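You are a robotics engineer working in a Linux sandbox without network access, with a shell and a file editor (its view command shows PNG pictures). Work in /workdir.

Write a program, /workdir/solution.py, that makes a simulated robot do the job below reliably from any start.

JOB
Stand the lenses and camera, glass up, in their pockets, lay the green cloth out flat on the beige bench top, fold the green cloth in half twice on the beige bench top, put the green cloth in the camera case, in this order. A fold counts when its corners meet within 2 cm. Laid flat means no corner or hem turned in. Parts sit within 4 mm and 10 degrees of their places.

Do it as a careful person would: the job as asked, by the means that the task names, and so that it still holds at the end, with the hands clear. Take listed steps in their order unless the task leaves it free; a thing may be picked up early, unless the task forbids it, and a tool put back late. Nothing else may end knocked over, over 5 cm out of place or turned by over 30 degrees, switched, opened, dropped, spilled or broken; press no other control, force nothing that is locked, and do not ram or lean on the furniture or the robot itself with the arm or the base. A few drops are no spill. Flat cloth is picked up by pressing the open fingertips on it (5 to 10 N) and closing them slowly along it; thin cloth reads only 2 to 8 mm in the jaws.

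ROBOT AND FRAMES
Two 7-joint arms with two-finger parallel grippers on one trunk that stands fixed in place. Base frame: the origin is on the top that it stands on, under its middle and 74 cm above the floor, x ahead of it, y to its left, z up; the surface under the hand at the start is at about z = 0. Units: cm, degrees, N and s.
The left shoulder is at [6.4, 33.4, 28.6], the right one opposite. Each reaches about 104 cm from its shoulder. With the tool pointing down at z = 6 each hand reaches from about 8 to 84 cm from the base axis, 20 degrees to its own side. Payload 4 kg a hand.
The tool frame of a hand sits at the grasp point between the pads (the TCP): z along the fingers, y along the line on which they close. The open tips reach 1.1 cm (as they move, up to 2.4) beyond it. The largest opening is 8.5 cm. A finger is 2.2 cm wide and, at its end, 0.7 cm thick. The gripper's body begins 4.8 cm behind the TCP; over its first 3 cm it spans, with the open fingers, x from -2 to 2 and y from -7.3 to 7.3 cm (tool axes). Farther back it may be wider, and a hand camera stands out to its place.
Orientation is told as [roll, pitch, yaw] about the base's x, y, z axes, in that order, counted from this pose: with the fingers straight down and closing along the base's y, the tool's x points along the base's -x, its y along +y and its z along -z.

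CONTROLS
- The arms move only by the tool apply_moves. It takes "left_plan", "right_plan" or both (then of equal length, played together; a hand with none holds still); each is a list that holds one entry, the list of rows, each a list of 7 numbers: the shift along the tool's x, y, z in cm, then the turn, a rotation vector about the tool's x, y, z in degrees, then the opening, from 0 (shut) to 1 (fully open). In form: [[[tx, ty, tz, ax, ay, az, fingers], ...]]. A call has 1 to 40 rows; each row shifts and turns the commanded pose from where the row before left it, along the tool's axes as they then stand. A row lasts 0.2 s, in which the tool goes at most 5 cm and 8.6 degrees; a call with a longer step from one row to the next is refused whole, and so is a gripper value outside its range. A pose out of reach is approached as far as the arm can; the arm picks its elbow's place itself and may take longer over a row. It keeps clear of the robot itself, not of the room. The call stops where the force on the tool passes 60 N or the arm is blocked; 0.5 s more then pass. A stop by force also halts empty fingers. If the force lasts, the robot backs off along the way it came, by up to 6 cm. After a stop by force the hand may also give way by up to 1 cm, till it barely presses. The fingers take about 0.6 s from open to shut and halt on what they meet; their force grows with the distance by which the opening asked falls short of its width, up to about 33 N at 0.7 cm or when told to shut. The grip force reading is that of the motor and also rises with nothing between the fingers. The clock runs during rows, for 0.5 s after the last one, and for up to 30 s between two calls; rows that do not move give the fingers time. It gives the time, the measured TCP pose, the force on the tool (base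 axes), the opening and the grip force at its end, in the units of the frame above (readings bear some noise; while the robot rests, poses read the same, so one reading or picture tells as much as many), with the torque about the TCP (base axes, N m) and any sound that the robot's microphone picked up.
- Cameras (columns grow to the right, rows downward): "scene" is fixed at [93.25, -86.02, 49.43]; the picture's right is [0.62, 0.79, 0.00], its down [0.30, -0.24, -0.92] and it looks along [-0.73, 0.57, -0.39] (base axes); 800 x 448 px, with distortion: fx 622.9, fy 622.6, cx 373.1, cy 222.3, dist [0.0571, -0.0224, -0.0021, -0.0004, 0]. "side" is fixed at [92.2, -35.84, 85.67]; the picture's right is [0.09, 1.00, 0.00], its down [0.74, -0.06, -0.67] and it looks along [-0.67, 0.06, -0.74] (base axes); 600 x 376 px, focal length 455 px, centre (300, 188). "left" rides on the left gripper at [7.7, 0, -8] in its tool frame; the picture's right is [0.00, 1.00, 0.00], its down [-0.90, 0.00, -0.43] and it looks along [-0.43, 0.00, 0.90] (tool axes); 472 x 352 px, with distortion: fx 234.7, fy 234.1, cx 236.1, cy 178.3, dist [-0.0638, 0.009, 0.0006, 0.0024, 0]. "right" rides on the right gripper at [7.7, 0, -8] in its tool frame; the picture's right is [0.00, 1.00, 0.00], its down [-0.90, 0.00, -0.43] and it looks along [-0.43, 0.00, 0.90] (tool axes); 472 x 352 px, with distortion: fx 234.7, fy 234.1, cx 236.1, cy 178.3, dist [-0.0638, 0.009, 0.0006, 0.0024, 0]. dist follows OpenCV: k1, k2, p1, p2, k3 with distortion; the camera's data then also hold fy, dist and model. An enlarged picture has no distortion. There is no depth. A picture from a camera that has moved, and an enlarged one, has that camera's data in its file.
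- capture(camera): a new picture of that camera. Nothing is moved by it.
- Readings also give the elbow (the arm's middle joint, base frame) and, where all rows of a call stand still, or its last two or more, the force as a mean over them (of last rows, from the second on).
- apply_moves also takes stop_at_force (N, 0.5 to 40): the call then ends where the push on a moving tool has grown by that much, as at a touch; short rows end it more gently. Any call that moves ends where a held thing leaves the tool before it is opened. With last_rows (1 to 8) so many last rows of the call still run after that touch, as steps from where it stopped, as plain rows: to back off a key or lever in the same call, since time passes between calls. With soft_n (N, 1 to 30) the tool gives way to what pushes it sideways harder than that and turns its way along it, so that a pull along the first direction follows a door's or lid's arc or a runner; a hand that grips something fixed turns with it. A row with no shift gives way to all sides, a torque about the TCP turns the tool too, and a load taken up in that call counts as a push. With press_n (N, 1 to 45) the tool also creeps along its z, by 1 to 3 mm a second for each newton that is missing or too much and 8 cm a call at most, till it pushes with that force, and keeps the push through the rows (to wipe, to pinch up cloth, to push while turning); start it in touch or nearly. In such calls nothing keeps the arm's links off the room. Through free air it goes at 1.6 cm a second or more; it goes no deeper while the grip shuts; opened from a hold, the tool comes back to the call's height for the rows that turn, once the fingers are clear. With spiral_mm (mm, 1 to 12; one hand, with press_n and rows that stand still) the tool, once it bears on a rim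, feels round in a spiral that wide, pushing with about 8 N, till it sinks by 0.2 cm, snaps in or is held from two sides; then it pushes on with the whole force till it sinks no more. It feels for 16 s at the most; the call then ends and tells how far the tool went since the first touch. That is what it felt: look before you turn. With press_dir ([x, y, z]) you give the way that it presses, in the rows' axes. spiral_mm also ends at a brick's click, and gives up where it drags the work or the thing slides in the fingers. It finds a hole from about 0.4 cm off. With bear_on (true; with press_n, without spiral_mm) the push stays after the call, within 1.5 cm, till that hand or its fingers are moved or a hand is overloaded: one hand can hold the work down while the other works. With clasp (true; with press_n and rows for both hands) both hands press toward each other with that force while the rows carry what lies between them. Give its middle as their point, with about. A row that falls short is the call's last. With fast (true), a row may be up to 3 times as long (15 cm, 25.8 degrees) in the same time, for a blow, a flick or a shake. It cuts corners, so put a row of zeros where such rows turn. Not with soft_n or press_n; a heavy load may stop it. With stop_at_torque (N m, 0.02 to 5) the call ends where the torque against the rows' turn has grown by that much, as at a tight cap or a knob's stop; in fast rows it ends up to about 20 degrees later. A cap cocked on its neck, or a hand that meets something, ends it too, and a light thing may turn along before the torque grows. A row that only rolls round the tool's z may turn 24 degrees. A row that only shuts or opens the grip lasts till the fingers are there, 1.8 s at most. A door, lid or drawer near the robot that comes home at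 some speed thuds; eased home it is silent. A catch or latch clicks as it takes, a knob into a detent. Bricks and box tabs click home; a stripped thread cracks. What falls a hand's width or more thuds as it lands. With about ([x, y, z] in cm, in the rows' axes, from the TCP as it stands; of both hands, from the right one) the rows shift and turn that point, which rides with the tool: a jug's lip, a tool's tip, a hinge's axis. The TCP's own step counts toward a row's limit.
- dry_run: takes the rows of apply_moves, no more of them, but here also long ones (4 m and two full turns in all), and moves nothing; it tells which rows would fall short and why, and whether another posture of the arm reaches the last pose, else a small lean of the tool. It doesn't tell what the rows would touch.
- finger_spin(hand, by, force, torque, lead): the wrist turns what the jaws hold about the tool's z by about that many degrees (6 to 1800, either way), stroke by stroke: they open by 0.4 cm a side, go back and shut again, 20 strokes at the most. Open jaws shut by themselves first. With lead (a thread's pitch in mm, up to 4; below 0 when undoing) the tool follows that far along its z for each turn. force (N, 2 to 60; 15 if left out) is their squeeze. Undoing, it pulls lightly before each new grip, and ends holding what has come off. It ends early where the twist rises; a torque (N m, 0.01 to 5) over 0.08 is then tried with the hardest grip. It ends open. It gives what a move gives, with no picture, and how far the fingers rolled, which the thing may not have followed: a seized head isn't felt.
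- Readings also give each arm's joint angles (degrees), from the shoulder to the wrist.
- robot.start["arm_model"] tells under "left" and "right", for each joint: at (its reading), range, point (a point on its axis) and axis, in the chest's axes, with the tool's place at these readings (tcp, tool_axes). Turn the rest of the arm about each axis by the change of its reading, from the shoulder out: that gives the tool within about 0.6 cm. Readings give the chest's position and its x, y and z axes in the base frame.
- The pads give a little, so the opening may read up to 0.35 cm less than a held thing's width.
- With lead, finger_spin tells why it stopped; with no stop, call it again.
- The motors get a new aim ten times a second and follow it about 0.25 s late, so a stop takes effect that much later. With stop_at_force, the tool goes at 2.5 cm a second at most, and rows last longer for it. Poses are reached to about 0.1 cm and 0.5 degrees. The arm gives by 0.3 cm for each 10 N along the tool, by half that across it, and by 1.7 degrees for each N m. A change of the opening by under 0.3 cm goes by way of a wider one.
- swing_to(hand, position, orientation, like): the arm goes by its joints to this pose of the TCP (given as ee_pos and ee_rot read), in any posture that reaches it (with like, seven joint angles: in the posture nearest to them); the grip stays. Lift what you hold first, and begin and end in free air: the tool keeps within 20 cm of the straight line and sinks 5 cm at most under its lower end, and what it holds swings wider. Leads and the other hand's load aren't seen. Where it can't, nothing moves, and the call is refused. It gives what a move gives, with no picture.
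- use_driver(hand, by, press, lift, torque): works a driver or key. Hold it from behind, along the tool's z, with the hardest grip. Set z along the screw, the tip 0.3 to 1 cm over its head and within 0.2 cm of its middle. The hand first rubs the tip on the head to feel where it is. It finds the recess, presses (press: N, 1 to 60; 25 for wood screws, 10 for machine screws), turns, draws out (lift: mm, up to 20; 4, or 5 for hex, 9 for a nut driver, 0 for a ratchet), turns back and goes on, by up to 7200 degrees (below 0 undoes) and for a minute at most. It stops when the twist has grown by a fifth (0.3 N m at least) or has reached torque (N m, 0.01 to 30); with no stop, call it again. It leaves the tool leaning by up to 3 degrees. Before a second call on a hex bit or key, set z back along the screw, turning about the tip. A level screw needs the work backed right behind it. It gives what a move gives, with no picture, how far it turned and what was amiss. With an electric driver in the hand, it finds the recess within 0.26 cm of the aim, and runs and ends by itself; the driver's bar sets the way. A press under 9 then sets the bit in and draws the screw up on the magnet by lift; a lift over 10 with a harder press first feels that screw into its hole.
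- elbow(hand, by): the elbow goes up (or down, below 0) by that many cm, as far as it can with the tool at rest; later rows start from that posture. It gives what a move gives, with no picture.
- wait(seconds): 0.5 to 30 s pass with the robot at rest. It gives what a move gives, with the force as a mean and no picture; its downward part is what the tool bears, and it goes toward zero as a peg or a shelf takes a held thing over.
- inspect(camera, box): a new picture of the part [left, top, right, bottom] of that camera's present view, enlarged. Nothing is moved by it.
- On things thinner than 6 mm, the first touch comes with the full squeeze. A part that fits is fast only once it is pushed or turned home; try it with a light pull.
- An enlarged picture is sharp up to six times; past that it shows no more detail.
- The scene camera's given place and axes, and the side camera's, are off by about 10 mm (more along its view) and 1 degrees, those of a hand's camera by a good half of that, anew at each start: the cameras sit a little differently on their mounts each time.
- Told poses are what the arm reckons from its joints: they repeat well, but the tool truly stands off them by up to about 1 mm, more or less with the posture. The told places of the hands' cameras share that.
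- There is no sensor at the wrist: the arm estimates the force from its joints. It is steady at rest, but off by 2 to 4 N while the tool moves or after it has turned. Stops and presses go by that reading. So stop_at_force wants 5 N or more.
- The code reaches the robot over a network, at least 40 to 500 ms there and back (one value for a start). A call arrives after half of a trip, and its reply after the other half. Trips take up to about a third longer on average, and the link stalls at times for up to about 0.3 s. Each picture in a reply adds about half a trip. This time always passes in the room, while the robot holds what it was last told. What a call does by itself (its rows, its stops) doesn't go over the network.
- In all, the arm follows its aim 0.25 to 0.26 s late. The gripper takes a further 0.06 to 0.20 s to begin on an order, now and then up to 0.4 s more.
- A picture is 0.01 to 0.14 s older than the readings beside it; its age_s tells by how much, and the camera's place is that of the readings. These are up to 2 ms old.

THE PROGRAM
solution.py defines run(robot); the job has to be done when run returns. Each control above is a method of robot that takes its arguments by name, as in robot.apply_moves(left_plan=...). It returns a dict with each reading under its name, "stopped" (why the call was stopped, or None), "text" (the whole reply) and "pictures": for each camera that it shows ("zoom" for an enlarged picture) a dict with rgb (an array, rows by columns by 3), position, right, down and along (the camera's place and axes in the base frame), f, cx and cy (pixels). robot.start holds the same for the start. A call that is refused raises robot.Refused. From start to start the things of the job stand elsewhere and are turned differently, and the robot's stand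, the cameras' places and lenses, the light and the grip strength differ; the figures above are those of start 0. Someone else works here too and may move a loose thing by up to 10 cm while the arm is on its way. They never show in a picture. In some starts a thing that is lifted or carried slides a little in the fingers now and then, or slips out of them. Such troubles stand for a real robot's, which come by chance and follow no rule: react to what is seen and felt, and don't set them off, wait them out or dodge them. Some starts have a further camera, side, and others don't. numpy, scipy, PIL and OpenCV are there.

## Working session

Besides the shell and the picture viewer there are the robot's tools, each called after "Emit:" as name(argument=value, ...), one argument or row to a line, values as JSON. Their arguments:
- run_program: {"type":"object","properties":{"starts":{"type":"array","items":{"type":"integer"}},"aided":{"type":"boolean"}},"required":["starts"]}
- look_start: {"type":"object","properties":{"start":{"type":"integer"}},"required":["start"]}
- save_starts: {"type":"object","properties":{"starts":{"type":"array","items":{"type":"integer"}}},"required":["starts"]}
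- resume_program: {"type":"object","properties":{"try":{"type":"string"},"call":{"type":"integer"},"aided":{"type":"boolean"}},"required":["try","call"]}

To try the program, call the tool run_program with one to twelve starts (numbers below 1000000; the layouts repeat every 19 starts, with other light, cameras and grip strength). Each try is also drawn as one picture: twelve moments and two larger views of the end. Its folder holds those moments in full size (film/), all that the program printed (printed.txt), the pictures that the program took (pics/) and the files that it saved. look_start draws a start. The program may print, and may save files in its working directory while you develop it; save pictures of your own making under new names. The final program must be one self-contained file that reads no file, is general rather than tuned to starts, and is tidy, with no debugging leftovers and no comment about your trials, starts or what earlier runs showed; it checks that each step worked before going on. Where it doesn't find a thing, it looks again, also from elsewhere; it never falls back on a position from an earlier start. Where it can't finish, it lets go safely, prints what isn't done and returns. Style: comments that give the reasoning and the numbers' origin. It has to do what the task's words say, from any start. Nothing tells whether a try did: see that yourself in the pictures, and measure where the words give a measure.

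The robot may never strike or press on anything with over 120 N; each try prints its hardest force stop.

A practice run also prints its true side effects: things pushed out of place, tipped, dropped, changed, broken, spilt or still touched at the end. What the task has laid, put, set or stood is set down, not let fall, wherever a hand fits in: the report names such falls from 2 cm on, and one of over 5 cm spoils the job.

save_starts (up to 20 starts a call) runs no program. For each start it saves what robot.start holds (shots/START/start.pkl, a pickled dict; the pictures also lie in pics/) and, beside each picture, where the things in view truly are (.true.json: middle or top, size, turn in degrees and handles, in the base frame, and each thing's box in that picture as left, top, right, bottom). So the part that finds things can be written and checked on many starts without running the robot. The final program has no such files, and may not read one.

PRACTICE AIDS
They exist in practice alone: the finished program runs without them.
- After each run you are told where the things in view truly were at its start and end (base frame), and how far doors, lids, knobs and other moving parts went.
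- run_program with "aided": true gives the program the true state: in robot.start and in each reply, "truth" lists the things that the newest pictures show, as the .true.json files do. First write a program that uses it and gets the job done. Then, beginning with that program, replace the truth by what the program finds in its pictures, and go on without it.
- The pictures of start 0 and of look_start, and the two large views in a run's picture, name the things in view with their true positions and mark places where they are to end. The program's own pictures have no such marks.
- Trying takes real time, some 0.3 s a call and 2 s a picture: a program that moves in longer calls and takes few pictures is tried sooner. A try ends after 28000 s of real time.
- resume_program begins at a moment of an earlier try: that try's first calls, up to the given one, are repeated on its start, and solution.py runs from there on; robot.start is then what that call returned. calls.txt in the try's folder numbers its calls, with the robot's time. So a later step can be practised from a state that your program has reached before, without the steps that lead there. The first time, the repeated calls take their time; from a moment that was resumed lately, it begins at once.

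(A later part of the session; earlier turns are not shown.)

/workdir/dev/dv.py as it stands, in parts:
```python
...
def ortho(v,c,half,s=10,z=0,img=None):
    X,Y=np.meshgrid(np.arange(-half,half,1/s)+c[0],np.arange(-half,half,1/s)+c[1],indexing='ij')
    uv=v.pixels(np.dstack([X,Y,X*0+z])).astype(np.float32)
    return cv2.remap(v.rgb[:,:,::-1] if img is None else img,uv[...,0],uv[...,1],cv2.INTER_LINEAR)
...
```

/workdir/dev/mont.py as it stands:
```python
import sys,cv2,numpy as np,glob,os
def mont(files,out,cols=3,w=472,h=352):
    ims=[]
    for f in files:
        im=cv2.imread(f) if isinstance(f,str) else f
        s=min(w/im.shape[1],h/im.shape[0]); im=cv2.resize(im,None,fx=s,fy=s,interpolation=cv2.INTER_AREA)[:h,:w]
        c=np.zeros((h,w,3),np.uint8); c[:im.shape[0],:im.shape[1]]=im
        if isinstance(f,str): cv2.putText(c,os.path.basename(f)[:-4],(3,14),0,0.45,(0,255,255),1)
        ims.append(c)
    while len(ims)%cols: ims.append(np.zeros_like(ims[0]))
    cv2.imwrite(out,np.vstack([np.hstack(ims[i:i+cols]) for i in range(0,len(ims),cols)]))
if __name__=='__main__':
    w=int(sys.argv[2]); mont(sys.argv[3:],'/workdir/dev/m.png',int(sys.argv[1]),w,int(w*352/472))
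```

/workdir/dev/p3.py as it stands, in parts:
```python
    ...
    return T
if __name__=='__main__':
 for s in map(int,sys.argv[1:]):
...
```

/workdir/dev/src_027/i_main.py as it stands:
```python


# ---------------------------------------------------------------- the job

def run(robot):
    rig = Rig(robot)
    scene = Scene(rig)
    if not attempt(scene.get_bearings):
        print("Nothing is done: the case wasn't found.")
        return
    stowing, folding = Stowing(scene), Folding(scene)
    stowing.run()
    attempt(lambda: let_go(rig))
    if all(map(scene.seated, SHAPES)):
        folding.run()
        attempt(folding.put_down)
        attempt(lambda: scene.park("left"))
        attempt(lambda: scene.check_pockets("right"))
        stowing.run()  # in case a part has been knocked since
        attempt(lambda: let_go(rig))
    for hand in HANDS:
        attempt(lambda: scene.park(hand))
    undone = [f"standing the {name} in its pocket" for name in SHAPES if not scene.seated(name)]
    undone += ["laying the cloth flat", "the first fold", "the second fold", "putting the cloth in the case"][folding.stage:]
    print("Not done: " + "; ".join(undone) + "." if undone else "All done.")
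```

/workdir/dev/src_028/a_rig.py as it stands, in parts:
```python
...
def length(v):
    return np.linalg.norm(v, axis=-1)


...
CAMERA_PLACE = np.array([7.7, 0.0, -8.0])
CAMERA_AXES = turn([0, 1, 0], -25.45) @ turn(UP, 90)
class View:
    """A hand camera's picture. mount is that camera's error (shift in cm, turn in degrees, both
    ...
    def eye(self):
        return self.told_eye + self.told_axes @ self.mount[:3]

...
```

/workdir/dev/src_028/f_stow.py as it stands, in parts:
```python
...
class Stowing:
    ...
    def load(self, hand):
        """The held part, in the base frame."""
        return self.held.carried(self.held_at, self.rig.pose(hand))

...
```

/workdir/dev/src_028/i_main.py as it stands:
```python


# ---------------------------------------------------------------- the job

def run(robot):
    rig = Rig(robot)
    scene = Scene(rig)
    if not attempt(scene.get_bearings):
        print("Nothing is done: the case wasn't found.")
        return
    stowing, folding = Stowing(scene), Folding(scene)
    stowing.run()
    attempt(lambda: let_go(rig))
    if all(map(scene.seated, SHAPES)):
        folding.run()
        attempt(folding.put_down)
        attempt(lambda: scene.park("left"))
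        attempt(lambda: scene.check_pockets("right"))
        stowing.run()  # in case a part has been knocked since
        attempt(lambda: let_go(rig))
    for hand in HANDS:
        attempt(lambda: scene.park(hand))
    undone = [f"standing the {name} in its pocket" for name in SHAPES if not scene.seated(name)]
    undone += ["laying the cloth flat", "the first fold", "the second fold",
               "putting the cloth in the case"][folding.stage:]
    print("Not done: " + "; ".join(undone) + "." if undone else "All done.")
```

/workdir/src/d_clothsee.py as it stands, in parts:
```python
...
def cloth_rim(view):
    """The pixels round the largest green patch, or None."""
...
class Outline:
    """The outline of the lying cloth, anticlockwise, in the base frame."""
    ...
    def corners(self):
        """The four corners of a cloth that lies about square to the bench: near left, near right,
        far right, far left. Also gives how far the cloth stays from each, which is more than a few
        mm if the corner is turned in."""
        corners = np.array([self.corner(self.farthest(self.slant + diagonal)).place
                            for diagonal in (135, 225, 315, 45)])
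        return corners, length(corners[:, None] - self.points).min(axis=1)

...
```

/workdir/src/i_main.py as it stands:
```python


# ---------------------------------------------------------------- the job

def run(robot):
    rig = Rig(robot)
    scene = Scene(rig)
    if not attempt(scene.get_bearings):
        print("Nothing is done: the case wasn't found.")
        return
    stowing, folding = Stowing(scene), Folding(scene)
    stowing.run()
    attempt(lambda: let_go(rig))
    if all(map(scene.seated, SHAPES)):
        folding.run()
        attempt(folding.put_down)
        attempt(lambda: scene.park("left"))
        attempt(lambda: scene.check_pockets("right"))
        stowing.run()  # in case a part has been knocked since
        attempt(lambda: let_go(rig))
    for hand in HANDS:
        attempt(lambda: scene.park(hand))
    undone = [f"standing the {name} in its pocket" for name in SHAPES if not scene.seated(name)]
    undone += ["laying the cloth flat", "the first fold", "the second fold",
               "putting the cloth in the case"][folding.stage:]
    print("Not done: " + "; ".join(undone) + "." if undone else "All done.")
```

Emit:
run_program(
  starts=[198,199,200,201,202,203,204,205,206,207,208,209],
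)

```text
start 198: the program ran to its end; ended at 622 s after 244 calls; force stops 0; side effects: none; picture: runs/028_start198/film.png
truly, at the start (base frame, cm): silver lens middle [35.2, 43.5, 2.4], turned -64.0 degrees; black lens middle [25.1, 37.3, 3.6], turned 90.0 degrees; gold lens middle [32.8, 35.4, 3.0], turned 102.0 degrees; blue camera middle [42.6, 45.4, 1.5], turned -87.0 degrees; green cloth middle [22.5, -44.7, 1.7], its own corners [[17.1, -51.1, 0.1], [12.2, -42.0, 0.1], [34.3, -44.4, 0.1], [21.1, -51.2, 2.8]], 24% lying open; beige bench top top [16.5, 10.5, 0.0], turned 90.0 degrees; camera case top [39.9, 21.0, 1.3], turned 90.0 degrees; camera case middle [36.5, 21.0, 2.2], turned 90.0 degrees; camera kit board middle [36.5, 25.5, 0.5], turned 90.0 degrees
truly, at the end (base frame, cm): silver lens middle [24.9, 12.7, 3.6], turned -143.0 degrees; black lens middle [25.0, 18.2, 4.4], turned 84.0 degrees; gold lens middle [25.0, 23.8, 3.8], turned 115.0 degrees; blue camera middle [24.9, 29.4, 3.7], turned -90.0 degrees; green cloth middle [39.3, 21.3, 1.6], its own corners [[31.6, 30.3, 1.5], [31.1, 29.7, 1.4], [31.6, 30.0, 1.4], [31.5, 30.3, 1.6]], 26% lying open; beige bench top top [16.5, 10.5, 0.0], turned 90.0 degrees; camera case top [39.9, 21.0, 1.3], turned 90.0 degrees
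The cloth is untidy.
The cloth is flat.
The cloth is folded once.
The cloth is folded twice.
The cloth is in the case.
All done.

start 199: the program ran to its end; ended at 714 s after 293 calls; force stops 0; side effects: none; picture: runs/028_start199/film.png
truly, at the start (base frame, cm): silver lens middle [40.1, 47.8, 1.9], turned 0.0 degrees; black lens middle [35.3, 44.7, 1.4], turned 0.0 degrees; gold lens middle [36.4, 54.1, 2.1], turned 20.0 degrees; blue camera middle [55.5, 36.3, 2.4], turned -109.0 degrees; green cloth middle [24.8, -38.3, 1.6], its own corners [[21.4, -46.1, 0.1], [14.0, -38.5, 1.0], [39.0, -30.8, 0.1], [25.1, -45.9, 0.3]], 28% lying open; beige bench top top [16.5, 10.5, 0.0], turned 90.0 degrees; camera case top [39.9, 21.0, 1.3], turned 90.0 degrees; camera kit board middle [36.5, 25.5, 0.5], turned 90.0 degrees; camera case middle [36.5, 21.0, 2.2], turned 90.0 degrees
truly, at the end (base frame, cm): silver lens middle [24.9, 12.7, 3.6], turned -65.0 degrees; black lens middle [24.9, 18.2, 4.4], turned -90.0 degrees; gold lens middle [24.9, 23.8, 3.8], turned -14.0 degrees; blue camera middle [25.0, 29.3, 3.7], turned -90.0 degrees; green cloth middle [39.7, 21.6, 1.6], its own corners [[31.3, 29.9, 3.0], [31.8, 29.9, 1.4], [31.1, 29.3, 1.6], [31.3, 29.8, 1.5]], 25% lying open; beige bench top top [16.5, 10.5, 0.0], turned 90.0 degrees; camera case top [39.9, 21.0, 1.3], turned 90.0 degrees
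The cloth is untidy.
The cloth is untidy.
Looking again: a corner isn't in the fingers.
The cloth is untidy.
The cloth is untidy.
The cloth is flat.
The cloth is folded once.
The cloth is folded twice.
The cloth is in the case.
All done.

start 200: the program ran to its end; ended at 593 s after 259 calls; force stops 0; side effects: none; picture: runs/028_start200/film.png
truly, at the start (base frame, cm): silver lens middle [47.6, 13.6, 2.4], turned -94.0 degrees; black lens middle [38.4, 7.1, 3.6], turned 174.0 degrees; gold lens middle [52.4, 10.8, 3.0], turned -122.0 degrees; blue camera middle [33.6, 14.6, 2.4], turned -169.0 degrees; green cloth middle [24.9, -75.2, 1.8], its own corners [[23.6, -84.9, 0.1], [15.5, -78.7, 0.1], [34.7, -73.0, 0.1], [26.4, -82.2, 0.2]], 24% lying open; beige bench top top [16.5, -19.5, 0.0], turned 90.0 degrees; camera case top [39.9, -9.0, 1.3], turned 90.0 degrees; camera kit board middle [36.5, -4.5, 0.5], turned 90.0 degrees; camera case middle [36.5, -9.0, 2.2], turned 90.0 degrees
truly, at the end (base frame, cm): silver lens middle [25.0, -17.3, 3.6], turned -112.0 degrees; black lens middle [24.9, -11.7, 4.4], turned 109.0 degrees; gold lens middle [25.0, -6.2, 3.8], turned 165.0 degrees; blue camera middle [25.0, -0.6, 3.7], turned -90.0 degrees; green cloth middle [39.4, -9.0, 1.6], its own corners [[31.5, -0.2, 2.5], [31.4, -0.2, 1.4], [31.4, -0.5, 1.5], [31.7, 0.1, 1.4]], 26% lying open; beige bench top top [16.5, -19.5, 0.0], turned 90.0 degrees; camera case top [39.9, -9.0, 1.3], turned 90.0 degrees
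Looking again: stopped in row 7 (left hand): the held thing left the tool; the commanded pose is now the measured one
The cloth is untidy.
The cloth is untidy.
The cloth is flat.
The cloth is folded once.
The cloth is folded twice.
The cloth is in the case.
All done.

start 201: the program ran to its end; ended at 745 s after 269 calls; force stops 0; side effects: none; picture: runs/028_start201/film.png
truly, at the start (base frame, cm): silver lens middle [39.0, 8.5, 2.8], turned 85.0 degrees; black lens middle [25.1, 7.3, 3.6], turned 90.0 degrees; gold lens middle [48.8, 11.4, 3.0], turned -37.0 degrees; blue camera middle [28.1, 22.4, 2.0], turned -46.0 degrees; green cloth middle [27.0, -72.6, 2.0], its own corners [[26.6, -82.1, 0.1], [17.3, -76.5, 0.1], [34.3, -68.1, 0.1], [28.7, -77.9, 1.4]], 24% lying open; beige bench top top [16.5, -19.5, 0.0], turned 90.0 degrees; camera case top [39.9, -9.0, 1.3], turned 90.0 degrees; camera kit board middle [36.5, -4.5, 0.5], turned 90.0 degrees; camera case middle [36.5, -9.0, 2.2], turned 90.0 degrees
truly, at the end (base frame, cm): silver lens middle [24.9, -17.4, 3.6], turned 130.0 degrees; black lens middle [25.0, -11.8, 4.4], turned 80.0 degrees; gold lens middle [24.9, -6.3, 3.8], turned -81.0 degrees; blue camera middle [24.9, -0.8, 3.7], turned -90.0 degrees; green cloth middle [39.8, -8.6, 1.6], its own corners [[31.2, -0.1, 1.5], [31.1, -0.6, 1.5], [30.9, -0.6, 1.4], [31.7, 0.0, 1.7]], 27% lying open; beige bench top top [16.5, -19.5, 0.0], turned 90.0 degrees; camera case top [39.9, -9.0, 1.3], turned 90.0 degrees
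Looking again: the pockets aren't to be seen
The cloth is untidy.
Trouble: the cloth can't be got at.
The cloth is flat.
The cloth is folded once.
The cloth is folded twice.
The cloth is in the case.
All done.

start 202: the program ran to its end; ended at 539 s after 234 calls; force stops 0; side effects: none; picture: runs/028_start202/film.png
truly, at the start (base frame, cm): silver lens middle [54.5, 43.1, 1.9], turned 120.0 degrees; black lens middle [25.1, 37.3, 3.6], turned 90.0 degrees; gold lens middle [35.1, 43.8, 2.1], turned -87.0 degrees; blue camera middle [42.2, 43.6, 2.5], turned -40.0 degrees; green cloth middle [28.9, -43.8, 1.8], its own corners [[25.2, -51.5, 0.1], [18.7, -43.2, 0.5], [36.4, -43.7, 1.6], [31.0, -51.4, 0.1]], 22% lying open; beige bench top top [16.5, 10.5, 0.0], turned 90.0 degrees; camera case top [39.9, 21.0, 1.3], turned 90.0 degrees; camera kit board middle [36.5, 25.5, 0.5], turned 90.0 degrees; camera case middle [36.5, 21.0, 2.2], turned 90.0 degrees
truly, at the end (base frame, cm): silver lens middle [24.8, 12.7, 3.6], turned 70.0 degrees; black lens middle [25.0, 18.3, 4.4], turned 65.0 degrees; gold lens middle [24.9, 23.8, 3.8], turned -175.0 degrees; blue camera middle [25.0, 29.4, 3.7], turned -90.0 degrees; green cloth middle [39.8, 21.2, 1.6], its own corners [[31.5, 29.7, 1.5], [31.7, 29.4, 1.4], [31.9, 29.7, 1.4], [31.5, 29.9, 1.6]], 25% lying open; beige bench top top [16.5, 10.5, 0.0], turned 90.0 degrees; camera case top [39.9, 21.0, 1.3], turned 90.0 degrees
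The cloth is untidy.
The cloth is flat.
The cloth is folded once.
The cloth is folded twice.
The cloth is in the case.
All done.

start 203: the program ran to its end; ended at 565 s after 226 calls; force stops 0; side effects: none; picture: runs/028_start203/film.png
truly, at the start (base frame, cm): silver lens middle [43.8, 13.5, 2.4], turned 6.0 degrees; black lens middle [47.2, 5.7, 3.6], turned 176.0 degrees; gold lens middle [51.5, 10.7, 3.0], turned 46.0 degrees; blue camera middle [29.3, 22.9, 2.0], turned -13.0 degrees; green cloth middle [28.3, -78.8, 2.0], its own corners [[24.3, -89.9, 0.1], [18.5, -78.2, 0.2], [39.1, -76.5, 1.3], [33.1, -85.4, 0.3]], 20% lying open; beige bench top top [16.5, -19.5, 0.0], turned 90.0 degrees; camera case top [39.9, -9.0, 1.3], turned 90.0 degrees; camera kit board middle [36.5, -4.5, 0.5], turned 90.0 degrees; camera case middle [36.5, -9.0, 2.2], turned 90.0 degrees
truly, at the end (base frame, cm): silver lens middle [25.0, -17.3, 3.6], turned 125.0 degrees; black lens middle [24.9, -11.7, 4.4], turned 165.0 degrees; gold lens middle [25.0, -6.2, 3.8], turned -54.0 degrees; blue camera middle [25.0, -0.6, 3.7], turned 90.0 degrees; green cloth middle [39.9, -8.6, 1.6], its own corners [[31.3, -0.4, 1.4], [31.1, -0.9, 1.4], [31.2, -0.8, 1.4], [31.3, -0.3, 1.7]], 26% lying open; beige bench top top [16.5, -19.5, 0.0], turned 90.0 degrees; camera case top [39.9, -9.0, 1.3], turned 90.0 degrees
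The cloth is untidy.
The cloth is flat.
The cloth is folded once.
The cloth is folded twice.
The cloth is in the case.
All done.

start 204: the program ran to its end; ended at 1444 s after 488 calls; force stops 0; side effects: none; picture: runs/028_start204/film.png
truly, at the start (base frame, cm): silver lens middle [37.6, 44.4, 1.9], turned 56.0 degrees; black lens middle [35.5, 51.7, 2.7], turned -39.0 degrees; gold lens middle [55.9, 33.6, 2.1], turned -158.0 degrees; blue camera middle [29.3, 36.7, 2.9], turned -99.0 degrees; green cloth middle [22.5, -39.7, 1.8], its own corners [[22.8, -47.0, 0.1], [13.5, -44.0, 0.1], [30.1, -31.0, 0.1], [26.9, -45.6, 0.2]], 24% lying open; beige bench top top [16.5, 10.5, 0.0], turned 90.0 degrees; camera case top [39.9, 21.0, 1.3], turned 90.0 degrees; camera kit board middle [36.5, 25.5, 0.5], turned 90.0 degrees; camera case middle [36.5, 21.0, 2.2], turned 90.0 degrees
truly, at the end (base frame, cm): silver lens middle [24.8, 12.7, 3.6], turned -19.0 degrees; black lens middle [24.9, 18.3, 4.4], turned -127.0 degrees; gold lens middle [24.8, 23.8, 3.8], turned 87.0 degrees; blue camera middle [25.0, 29.4, 3.7], turned -90.0 degrees; green cloth middle [39.2, 21.4, 1.6], its own corners [[30.8, 29.7, 1.4], [31.7, 30.1, 1.7], [31.4, 30.3, 1.8], [32.4, 28.6, 1.4]], 26% lying open; beige bench top top [16.5, 10.5, 0.0], turned 90.0 degrees; camera case top [39.9, 21.0, 1.3], turned 90.0 degrees
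The cloth is untidy.
The cloth is untidy.
Looking again: a corner isn't in the fingers.
The cloth is untidy.
The cloth is untidy.
The cloth is untidy.
The cloth is flat.
The cloth is folded once.
The cloth is untidy.
The cloth is untidy.
The cloth is untidy.
The cloth is untidy.
The cloth is untidy.
The cloth is flat.
The cloth is folded once.
The cloth is folded twice.
The cloth is in the case.
All done.

start 205: the program ran to its end; ended at 1622 s after 639 calls; force stops 0; side effects: none; picture: runs/028_start205/film.png
truly, at the start (base frame, cm): silver lens middle [40.5, 16.1, 1.8], turned -5.0 degrees; black lens middle [48.2, 15.6, 1.4], turned 178.0 degrees; gold lens middle [31.3, 18.9, 2.1], turned -9.0 degrees; blue camera middle [47.0, 6.6, 2.9], turned -83.0 degrees; green cloth middle [24.3, -77.2, 1.7], its own corners [[18.1, -83.1, 0.1], [14.0, -72.8, 0.4], [39.2, -76.5, 0.3], [22.7, -84.1, 0.9]], 24% lying open; beige bench top top [16.5, -19.5, 0.0], turned 90.0 degrees; camera case top [39.9, -9.0, 1.3], turned 90.0 degrees; camera kit board middle [36.5, -4.5, 0.5], turned 90.0 degrees; camera case middle [36.5, -9.0, 2.2], turned 90.0 degrees
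truly, at the end (base frame, cm): silver lens middle [24.9, -17.3, 3.6], turned -89.0 degrees; black lens middle [25.0, -11.8, 4.4], turned 33.0 degrees; gold lens middle [24.8, -6.2, 3.8], turned -6.0 degrees; blue camera middle [25.0, -0.7, 3.7], turned -90.0 degrees; green cloth middle [26.3, -46.4, 1.5], its own corners [[34.1, -51.5, 0.2], [29.7, -44.4, 2.5], [26.9, -41.8, 0.1], [33.3, -43.2, 0.1]], 15% lying open; beige bench top top [16.5, -19.5, 0.0], turned 90.0 degrees; camera case top [39.9, -9.0, 1.3], turned 90.0 degrees
Looking again: the blue camera isn't where it was
The cloth is untidy.
The cloth is untidy.
The cloth is flat.
The cloth is untidy.
The cloth is untidy.
The cloth is flat.
Looking again: stopped in row 12 (left hand): the held thing left the tool; the commanded pose is now the measured one.
The cloth is untidy.
Looking again: the lowest point wasn't the next corner.
The cloth is untidy.
Looking again: the lowest point wasn't the next corner.
The cloth is untidy.
The cloth is untidy.
The cloth is flat.
The cloth is folded once.
The cloth is untidy.
Looking again: the cloth's tail can't be got hold of.
The cloth is untidy.
The cloth is untidy.
The cloth is untidy.
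The cloth is untidy.
Looking again: the left hand fell short of its aim.
The cloth is untidy.
Looking again: the cloth's tail can't be got hold of.
Not done: laying the cloth flat; the first fold; the second fold; putting the cloth in the case.

start 206: the program ran to its end; ended at 1146 s after 438 calls; force stops 0; side effects: none; picture: runs/028_start206/film.png
truly, at the start (base frame, cm): silver lens middle [52.8, 6.8, 2.8], turned -36.0 degrees; black lens middle [55.6, 14.6, 2.7], turned 106.0 degrees; gold lens middle [39.6, 18.0, 2.1], turned 3.0 degrees; blue camera middle [46.3, 11.4, 2.9], turned 93.0 degrees; green cloth middle [18.4, -73.6, 1.9], its own corners [[19.6, -81.4, 0.1], [9.5, -78.8, 0.7], [25.3, -67.5, 0.1], [24.6, -78.9, 0.1]], 23% lying open; beige bench top top [16.5, -19.5, 0.0], turned 90.0 degrees; camera case top [39.9, -9.0, 1.3], turned 90.0 degrees; camera kit board middle [36.5, -4.5, 0.5], turned 90.0 degrees; camera case middle [36.5, -9.0, 2.2], turned 90.0 degrees
truly, at the end (base frame, cm): silver lens middle [24.9, -17.4, 3.6], turned -9.0 degrees; black lens middle [25.0, -11.8, 4.4], turned 100.0 degrees; gold lens middle [25.0, -6.2, 3.8], turned -112.0 degrees; blue camera middle [24.9, -0.7, 3.7], turned 90.0 degrees; green cloth middle [38.7, -8.8, 1.6], its own corners [[30.9, 0.1, 1.6], [31.1, -0.1, 2.1], [31.6, -0.2, 1.4], [30.5, -0.6, 1.5]], 26% lying open; beige bench top top [16.5, -19.5, 0.0], turned 90.0 degrees; camera case top [39.9, -9.0, 1.3], turned 90.0 degrees
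Looking again: stopped in row 7 (left hand): the held thing left the tool; the commanded pose is now the measured one
The cloth is untidy.
The cloth is untidy.
Looking again: a corner isn't in the fingers.
The cloth is untidy.
The cloth is untidy.
Looking again: a corner isn't in the fingers.
The cloth is untidy.
The cloth is untidy.
The cloth is untidy.
Looking again: a corner isn't in the fingers.
The cloth is untidy.
The cloth is untidy.
The cloth is untidy.
The cloth is flat.
The cloth is folded once.
The cloth is folded twice.
The cloth is in the case.
All done.

start 207: the program ran to its end; ended at 685 s after 282 calls; force stops 0; side effects: none; picture: runs/028_start207/film.png
truly, at the start (base frame, cm): silver lens middle [40.3, 7.3, 2.8], turned 90.0 degrees; black lens middle [34.3, 9.9, 3.6], turned -171.0 degrees; gold lens middle [51.9, 13.7, 2.1], turned 24.0 degrees; blue camera middle [44.2, 17.3, 2.0], turned 12.0 degrees; green cloth middle [23.0, -74.4, 2.1], its own corners [[22.8, -83.0, 0.1], [13.1, -77.3, 0.7], [31.6, -66.2, 0.1], [26.5, -80.3, 0.4]], 24% lying open; beige bench top top [16.5, -19.5, 0.0], turned 90.0 degrees; camera case top [39.9, -9.0, 1.3], turned 90.0 degrees; camera kit board middle [36.5, -4.5, 0.5], turned 90.0 degrees; camera case middle [36.5, -9.0, 2.2], turned 90.0 degrees
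truly, at the end (base frame, cm): silver lens middle [25.0, -17.3, 3.6], turned 49.0 degrees; black lens middle [24.9, -11.7, 4.4], turned -139.0 degrees; gold lens middle [24.9, -6.2, 3.8], turned 20.0 degrees; blue camera middle [25.0, -0.7, 3.7], turned 90.0 degrees; green cloth middle [39.5, -9.0, 1.6], its own corners [[31.2, -0.5, 2.7], [31.9, -0.3, 1.4], [31.5, -0.6, 1.8], [31.4, -0.4, 2.3]], 25% lying open; beige bench top top [16.5, -19.5, 0.0], turned 90.0 degrees; camera case top [39.9, -9.0, 1.3], turned 90.0 degrees
Looking again: the black lens isn't where it was
The cloth is untidy.
Trouble: the fingers get no firm hold of the cloth.
The cloth is untidy.
The cloth is flat.
The cloth is folded once.
The cloth is folded twice.
The cloth is in the case.
All done.

start 208: the program ran to its end; ended at 590 s after 260 calls; force stops 0; side effects: none; picture: runs/028_start208/film.png
truly, at the start (base frame, cm): silver lens middle [40.3, 37.3, 2.8], turned 90.0 degrees; black lens middle [46.7, 45.3, 1.4], turned -180.0 degrees; gold lens middle [35.1, 37.3, 3.0], turned 41.0 degrees; blue camera middle [24.5, 47.5, 2.0], turned -60.0 degrees; green cloth middle [18.5, -43.6, 1.7], its own corners [[18.5, -52.7, 0.1], [9.2, -46.3, 0.4], [28.7, -39.9, 0.1], [20.5, -50.8, 0.1]], 25% lying open; beige bench top top [16.5, 10.5, 0.0], turned 90.0 degrees; camera case top [39.9, 21.0, 1.3], turned 90.0 degrees; camera kit board middle [36.5, 25.5, 0.5], turned 90.0 degrees; camera case middle [36.5, 21.0, 2.2], turned 90.0 degrees
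truly, at the end (base frame, cm): silver lens middle [24.9, 12.7, 3.6], turned 38.0 degrees; black lens middle [24.9, 18.2, 4.4], turned 85.0 degrees; gold lens middle [25.0, 23.7, 3.8], turned 99.0 degrees; blue camera middle [25.0, 29.4, 3.7], turned -89.0 degrees; green cloth middle [39.6, 21.1, 1.6], its own corners [[31.5, 29.8, 1.9], [31.2, 29.3, 1.5], [31.1, 29.3, 1.4], [31.6, 29.9, 2.0]], 26% lying open; beige bench top top [16.5, 10.5, 0.0], turned 90.0 degrees; camera case top [39.9, 21.0, 1.3], turned 90.0 degrees
Looking again: the blue camera isn't where it was
The cloth is untidy.
The cloth is flat.
The cloth is folded once.
The cloth is folded twice.
The cloth is in the case.
All done.

start 209: the program ran to its end; ended at 747 s after 318 calls; force stops 0; side effects: none; picture: runs/028_start209/film.png
truly, at the start (base frame, cm): silver lens middle [45.5, 8.2, 2.8], turned -157.0 degrees; black lens middle [30.3, 17.3, 2.7], turned -10.0 degrees; gold lens middle [51.9, 5.3, 3.0], turned 37.0 degrees; blue camera middle [50.6, 14.5, 2.0], turned 2.0 degrees; green cloth middle [27.1, -67.5, 1.6], its own corners [[22.1, -74.5, 0.1], [17.9, -68.2, 0.1], [40.0, -69.1, 0.1], [25.5, -75.7, 0.1]], 27% lying open; beige bench top top [16.5, -19.5, 0.0], turned 90.0 degrees; camera case top [39.9, -9.0, 1.3], turned 90.0 degrees; camera kit board middle [36.5, -4.5, 0.5], turned 90.0 degrees; camera case middle [36.5, -9.0, 2.2], turned 90.0 degrees
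truly, at the end (base frame, cm): silver lens middle [24.9, -17.4, 3.6], turned -150.0 degrees; black lens middle [24.9, -11.8, 4.4], turned 146.0 degrees; gold lens middle [25.0, -6.2, 3.8], turned 9.0 degrees; blue camera middle [24.9, -0.7, 3.7], turned 91.0 degrees; green cloth middle [39.4, -8.9, 1.6], its own corners [[31.5, -0.6, 2.3], [31.9, 0.0, 1.4], [31.3, -0.1, 2.0], [31.3, -0.3, 2.0]], 25% lying open; beige bench top top [16.5, -19.5, 0.0], turned 90.0 degrees; camera case top [39.9, -9.0, 1.3], turned 90.0 degrees
Looking again: stopped in row 10 (right hand): the held thing left the tool; the commanded pose is now the measured one
Looking again: stopped in row 11 (left hand): the held thing left the tool; the commanded pose is now the measured one
Looking again: stopped in row 14 (right hand): the held thing left the tool; the commanded pose is now the measured one
The cloth is untidy.
The cloth is untidy.
The cloth is flat.
The cloth is folded once.
The cloth is folded twice.
The cloth is in the case.
All done.
```

```bash
cd /workdir/runs/028_start206; ls | head; ls pics | tail -5; cat pics/$(ls pics | grep json | tail -1); sed -n '150,156p' calls.txt | cut -c1-300; cat printed.txt | head -3
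```

```text
calls.txt
film
film.png
pics
printed.txt
solution.py
490_zoom.png
491_zoom.json
491_zoom.png
492_zoom.json
492_zoom.png
{"position": [31.99, -8.98, 29.33], "right": [0.5901, -0.7908, -0.1628], "down": [-0.7255, -0.6078, 0.3226], "along": [-0.3541, -0.0723, -0.9325], "f": 910.6, "cx": 476.0, "cy": 468.8, "age_s": 0.026}150 350.7 s apply_moves
151 352.7 s apply_moves
152 355.4 s apply_moves
153 357.2 s apply_moves
154 358.4 s apply_moves
155 364.5 s apply_moves
156 368.8 s apply_moves
Looking again: stopped in row 7 (left hand): the held thing left the tool; the commanded pose is now the measured one
The cloth is untidy.
The cloth is untidy.
```

```bash
cd /workdir/dev; cat > x1.py <<'EOF'
# survey pictures of unaided runs, from above
from dv import *
import json
def pv(f):
    d=json.load(open(f[:-3]+'json')); d['rgb']=cv2.imread(f)[:,:,::-1]
    A=np.array([d['right'],d['down'],d['along']]).T; U,_,W=np.linalg.svd(A); A=U@W; T=A@CAMERA_AXES.T
    v=View(d,np.zeros(6),(np.array(d['position'])-T@CAMERA_PLACE,T),8.5); v.n=int(os.path.basename(f)[:3]); return v
def surveys(run,s,zmin=27):
    fs=sorted(glob.glob(f'/workdir/runs/{run}_start{s}/pics/*_right.png'))[1:]
    for f in fs:
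        d=json.load(open(f[:-3]+'json'))
        if d['position'][2]<zmin: continue
        v=pv(f); r=cloth_rim(v)
        if r is not None:
            o=Outline(v,r)
            if not o.cut_off or o.area>300: yield v,o
if __name__=='__main__':
    ims=[]
    for s in sys.argv[2:]:
        for v,o in surveys(sys.argv[1],s):
            c,g=o.corners(); im=ortho(v,(39,o.middle[1]),25,4.4)
            for k,t in enumerate((f'{s} #{v.n} z{v.eye[2]:.0f} A{o.area:.0f}',' '.join('%.1f'%x for x in g),' '.join('%.1f'%x for x in length(c-np.roll(c,-1,0))))): cv2.putText(im,t,(2,12+13*k+175*(k>0)),0,0.42,(0,0,255),1,cv2.LINE_AA)
            ims.append(im)
    ims+=[0*ims[0]]*(-len(ims)%8); cv2.imwrite('m.png',np.vstack([np.hstack(ims[k:k+8]) for k in range(0,len(ims),8)]))
EOF
time python3 x1.py 028 205; cp m.png m1.png; python3 x1.py 028 204 206
```

```text
real	0m1.783s
user	0m1.497s
sys	0m0.203s
```

View /workdir/dev/m1.png

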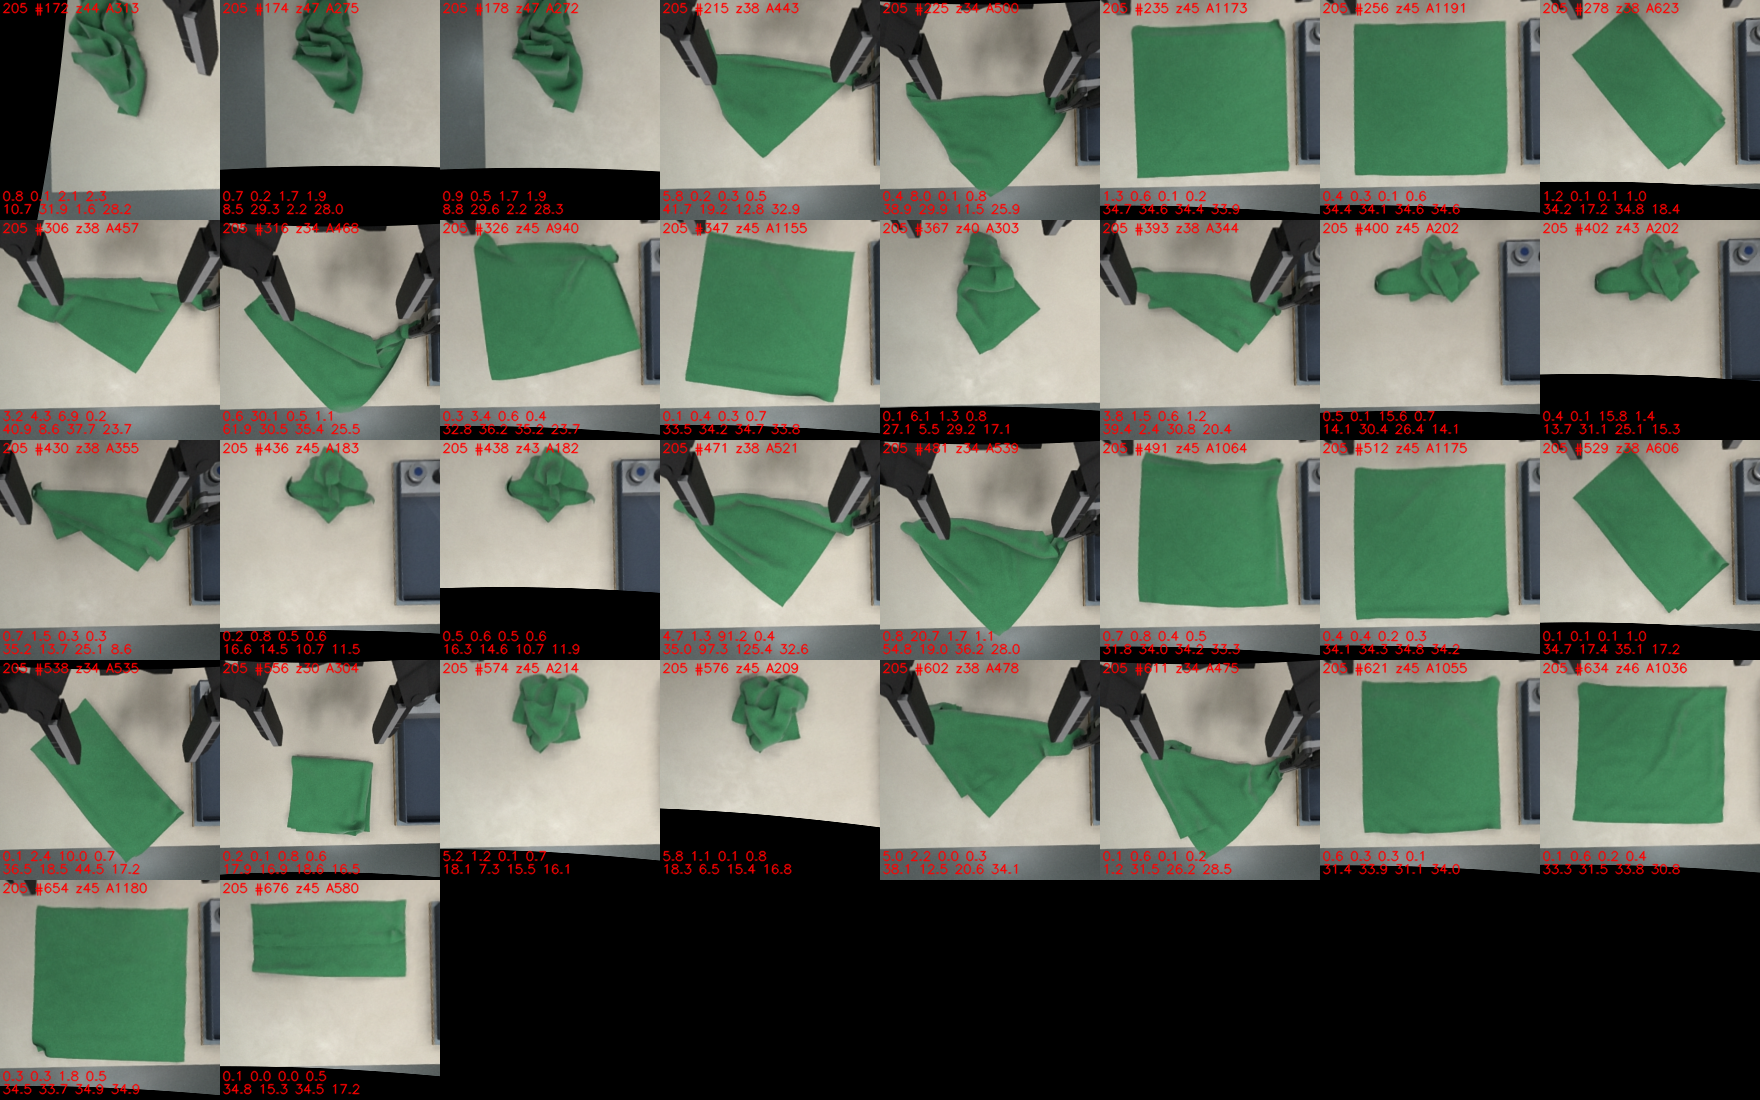

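View /workdir/dev/m.png

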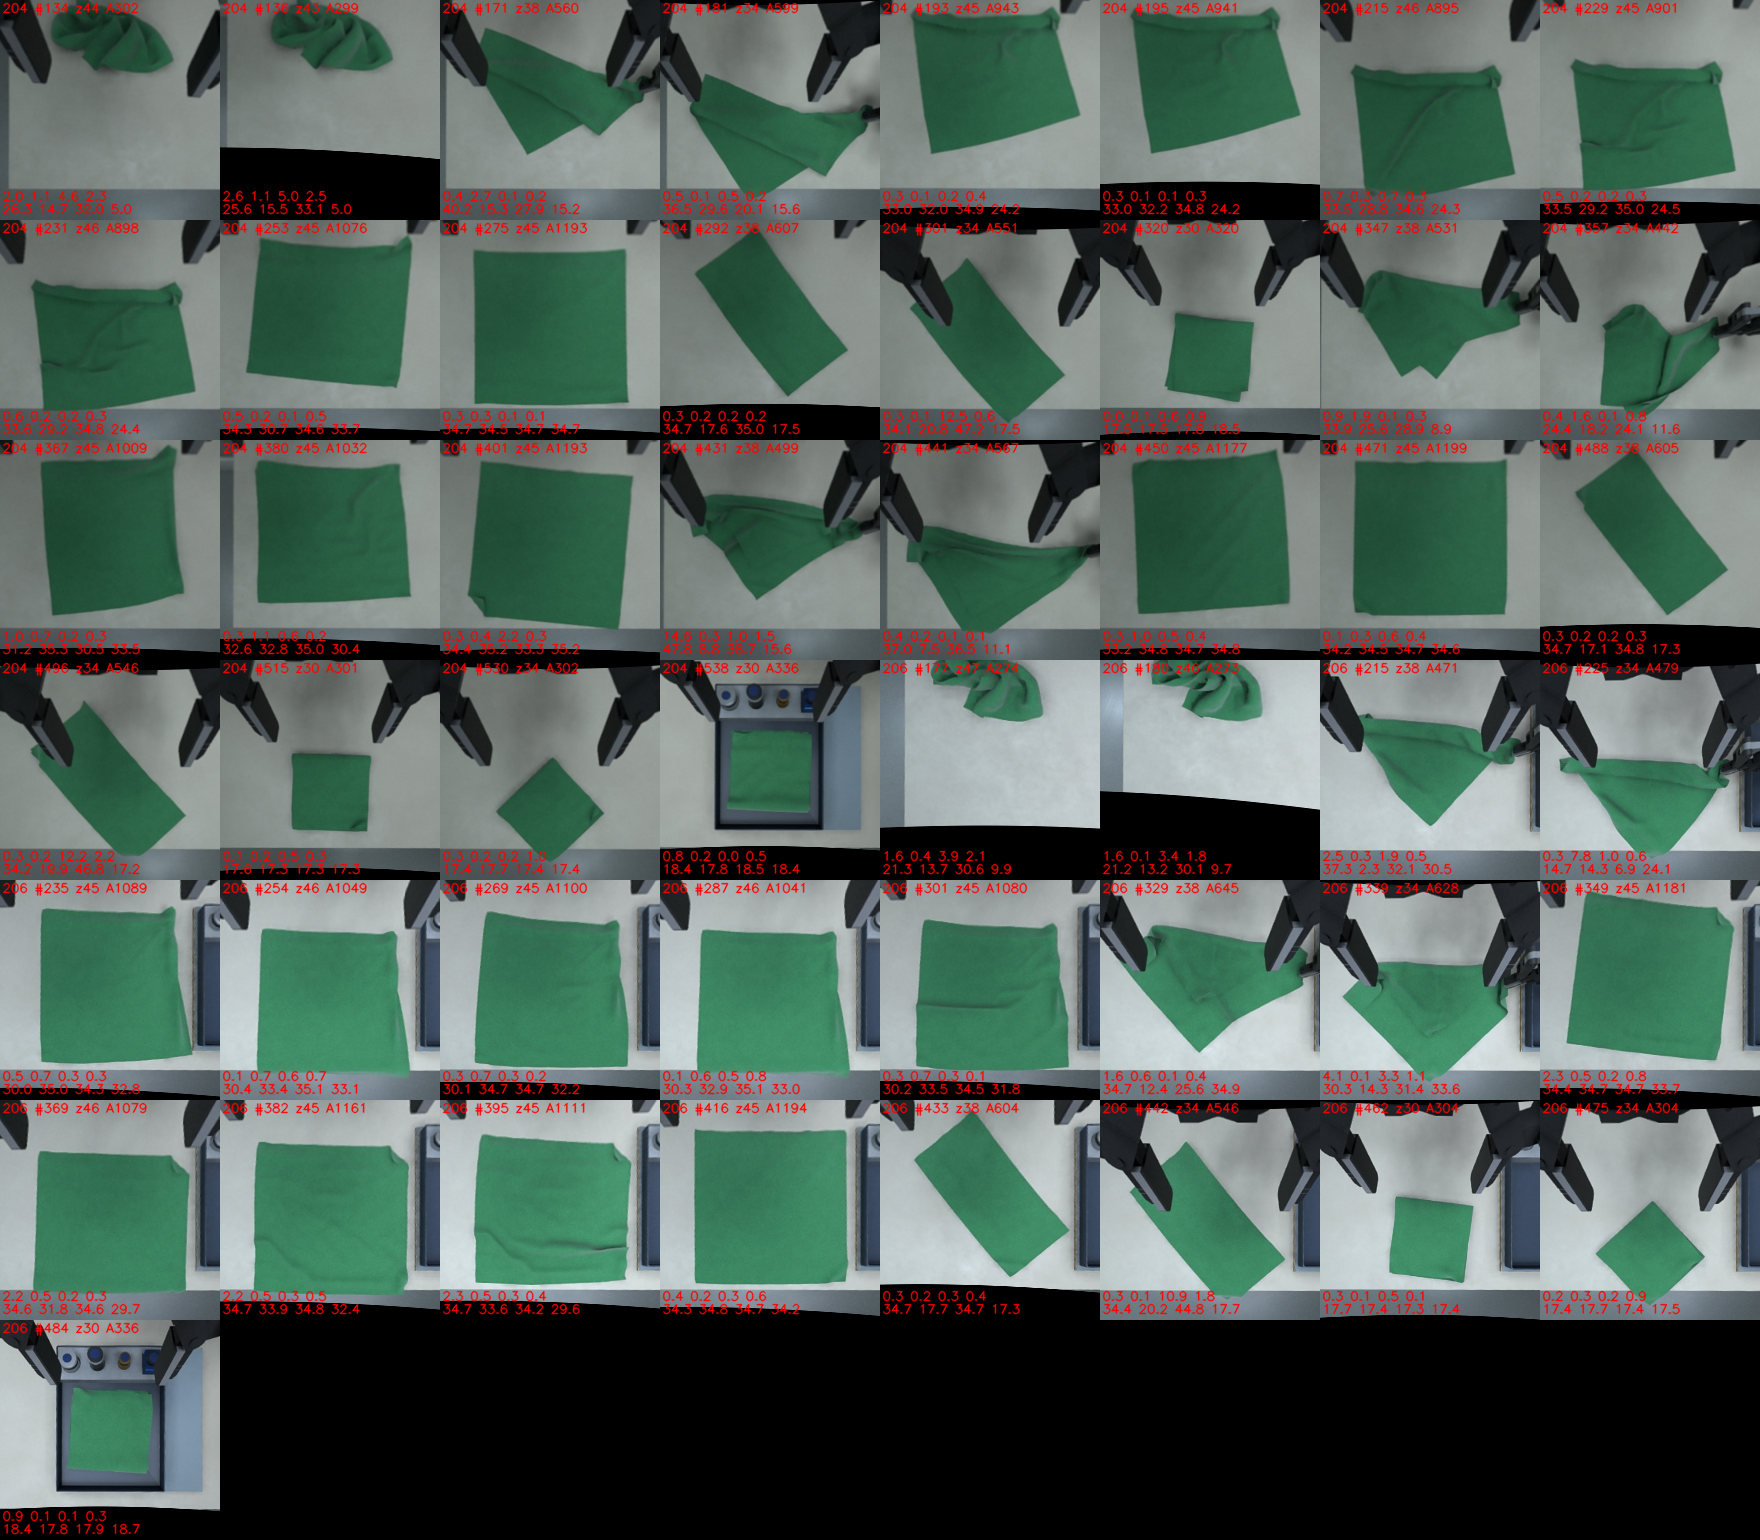

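```bash
cd /workdir/dev; diff -r src_027 src | head -300; ls /workdir; ls /workdir/tries 2>/dev/null | tail -30
```

```text
dev
pics
runs
shots
solution.py
src
start0diff: src: No such file or directory
```

```bash
cd /workdir/dev; cat src/h_cloth.py
```

```text
cat: src/h_cloth.py: No such file or directory
```

```bash
cd /workdir/dev; cat src/g_pinch.py; cat src/i_main.py
```

```text
cat: src/g_pinch.py: No such file or directory
cat: src/i_main.py: No such file or directory
```

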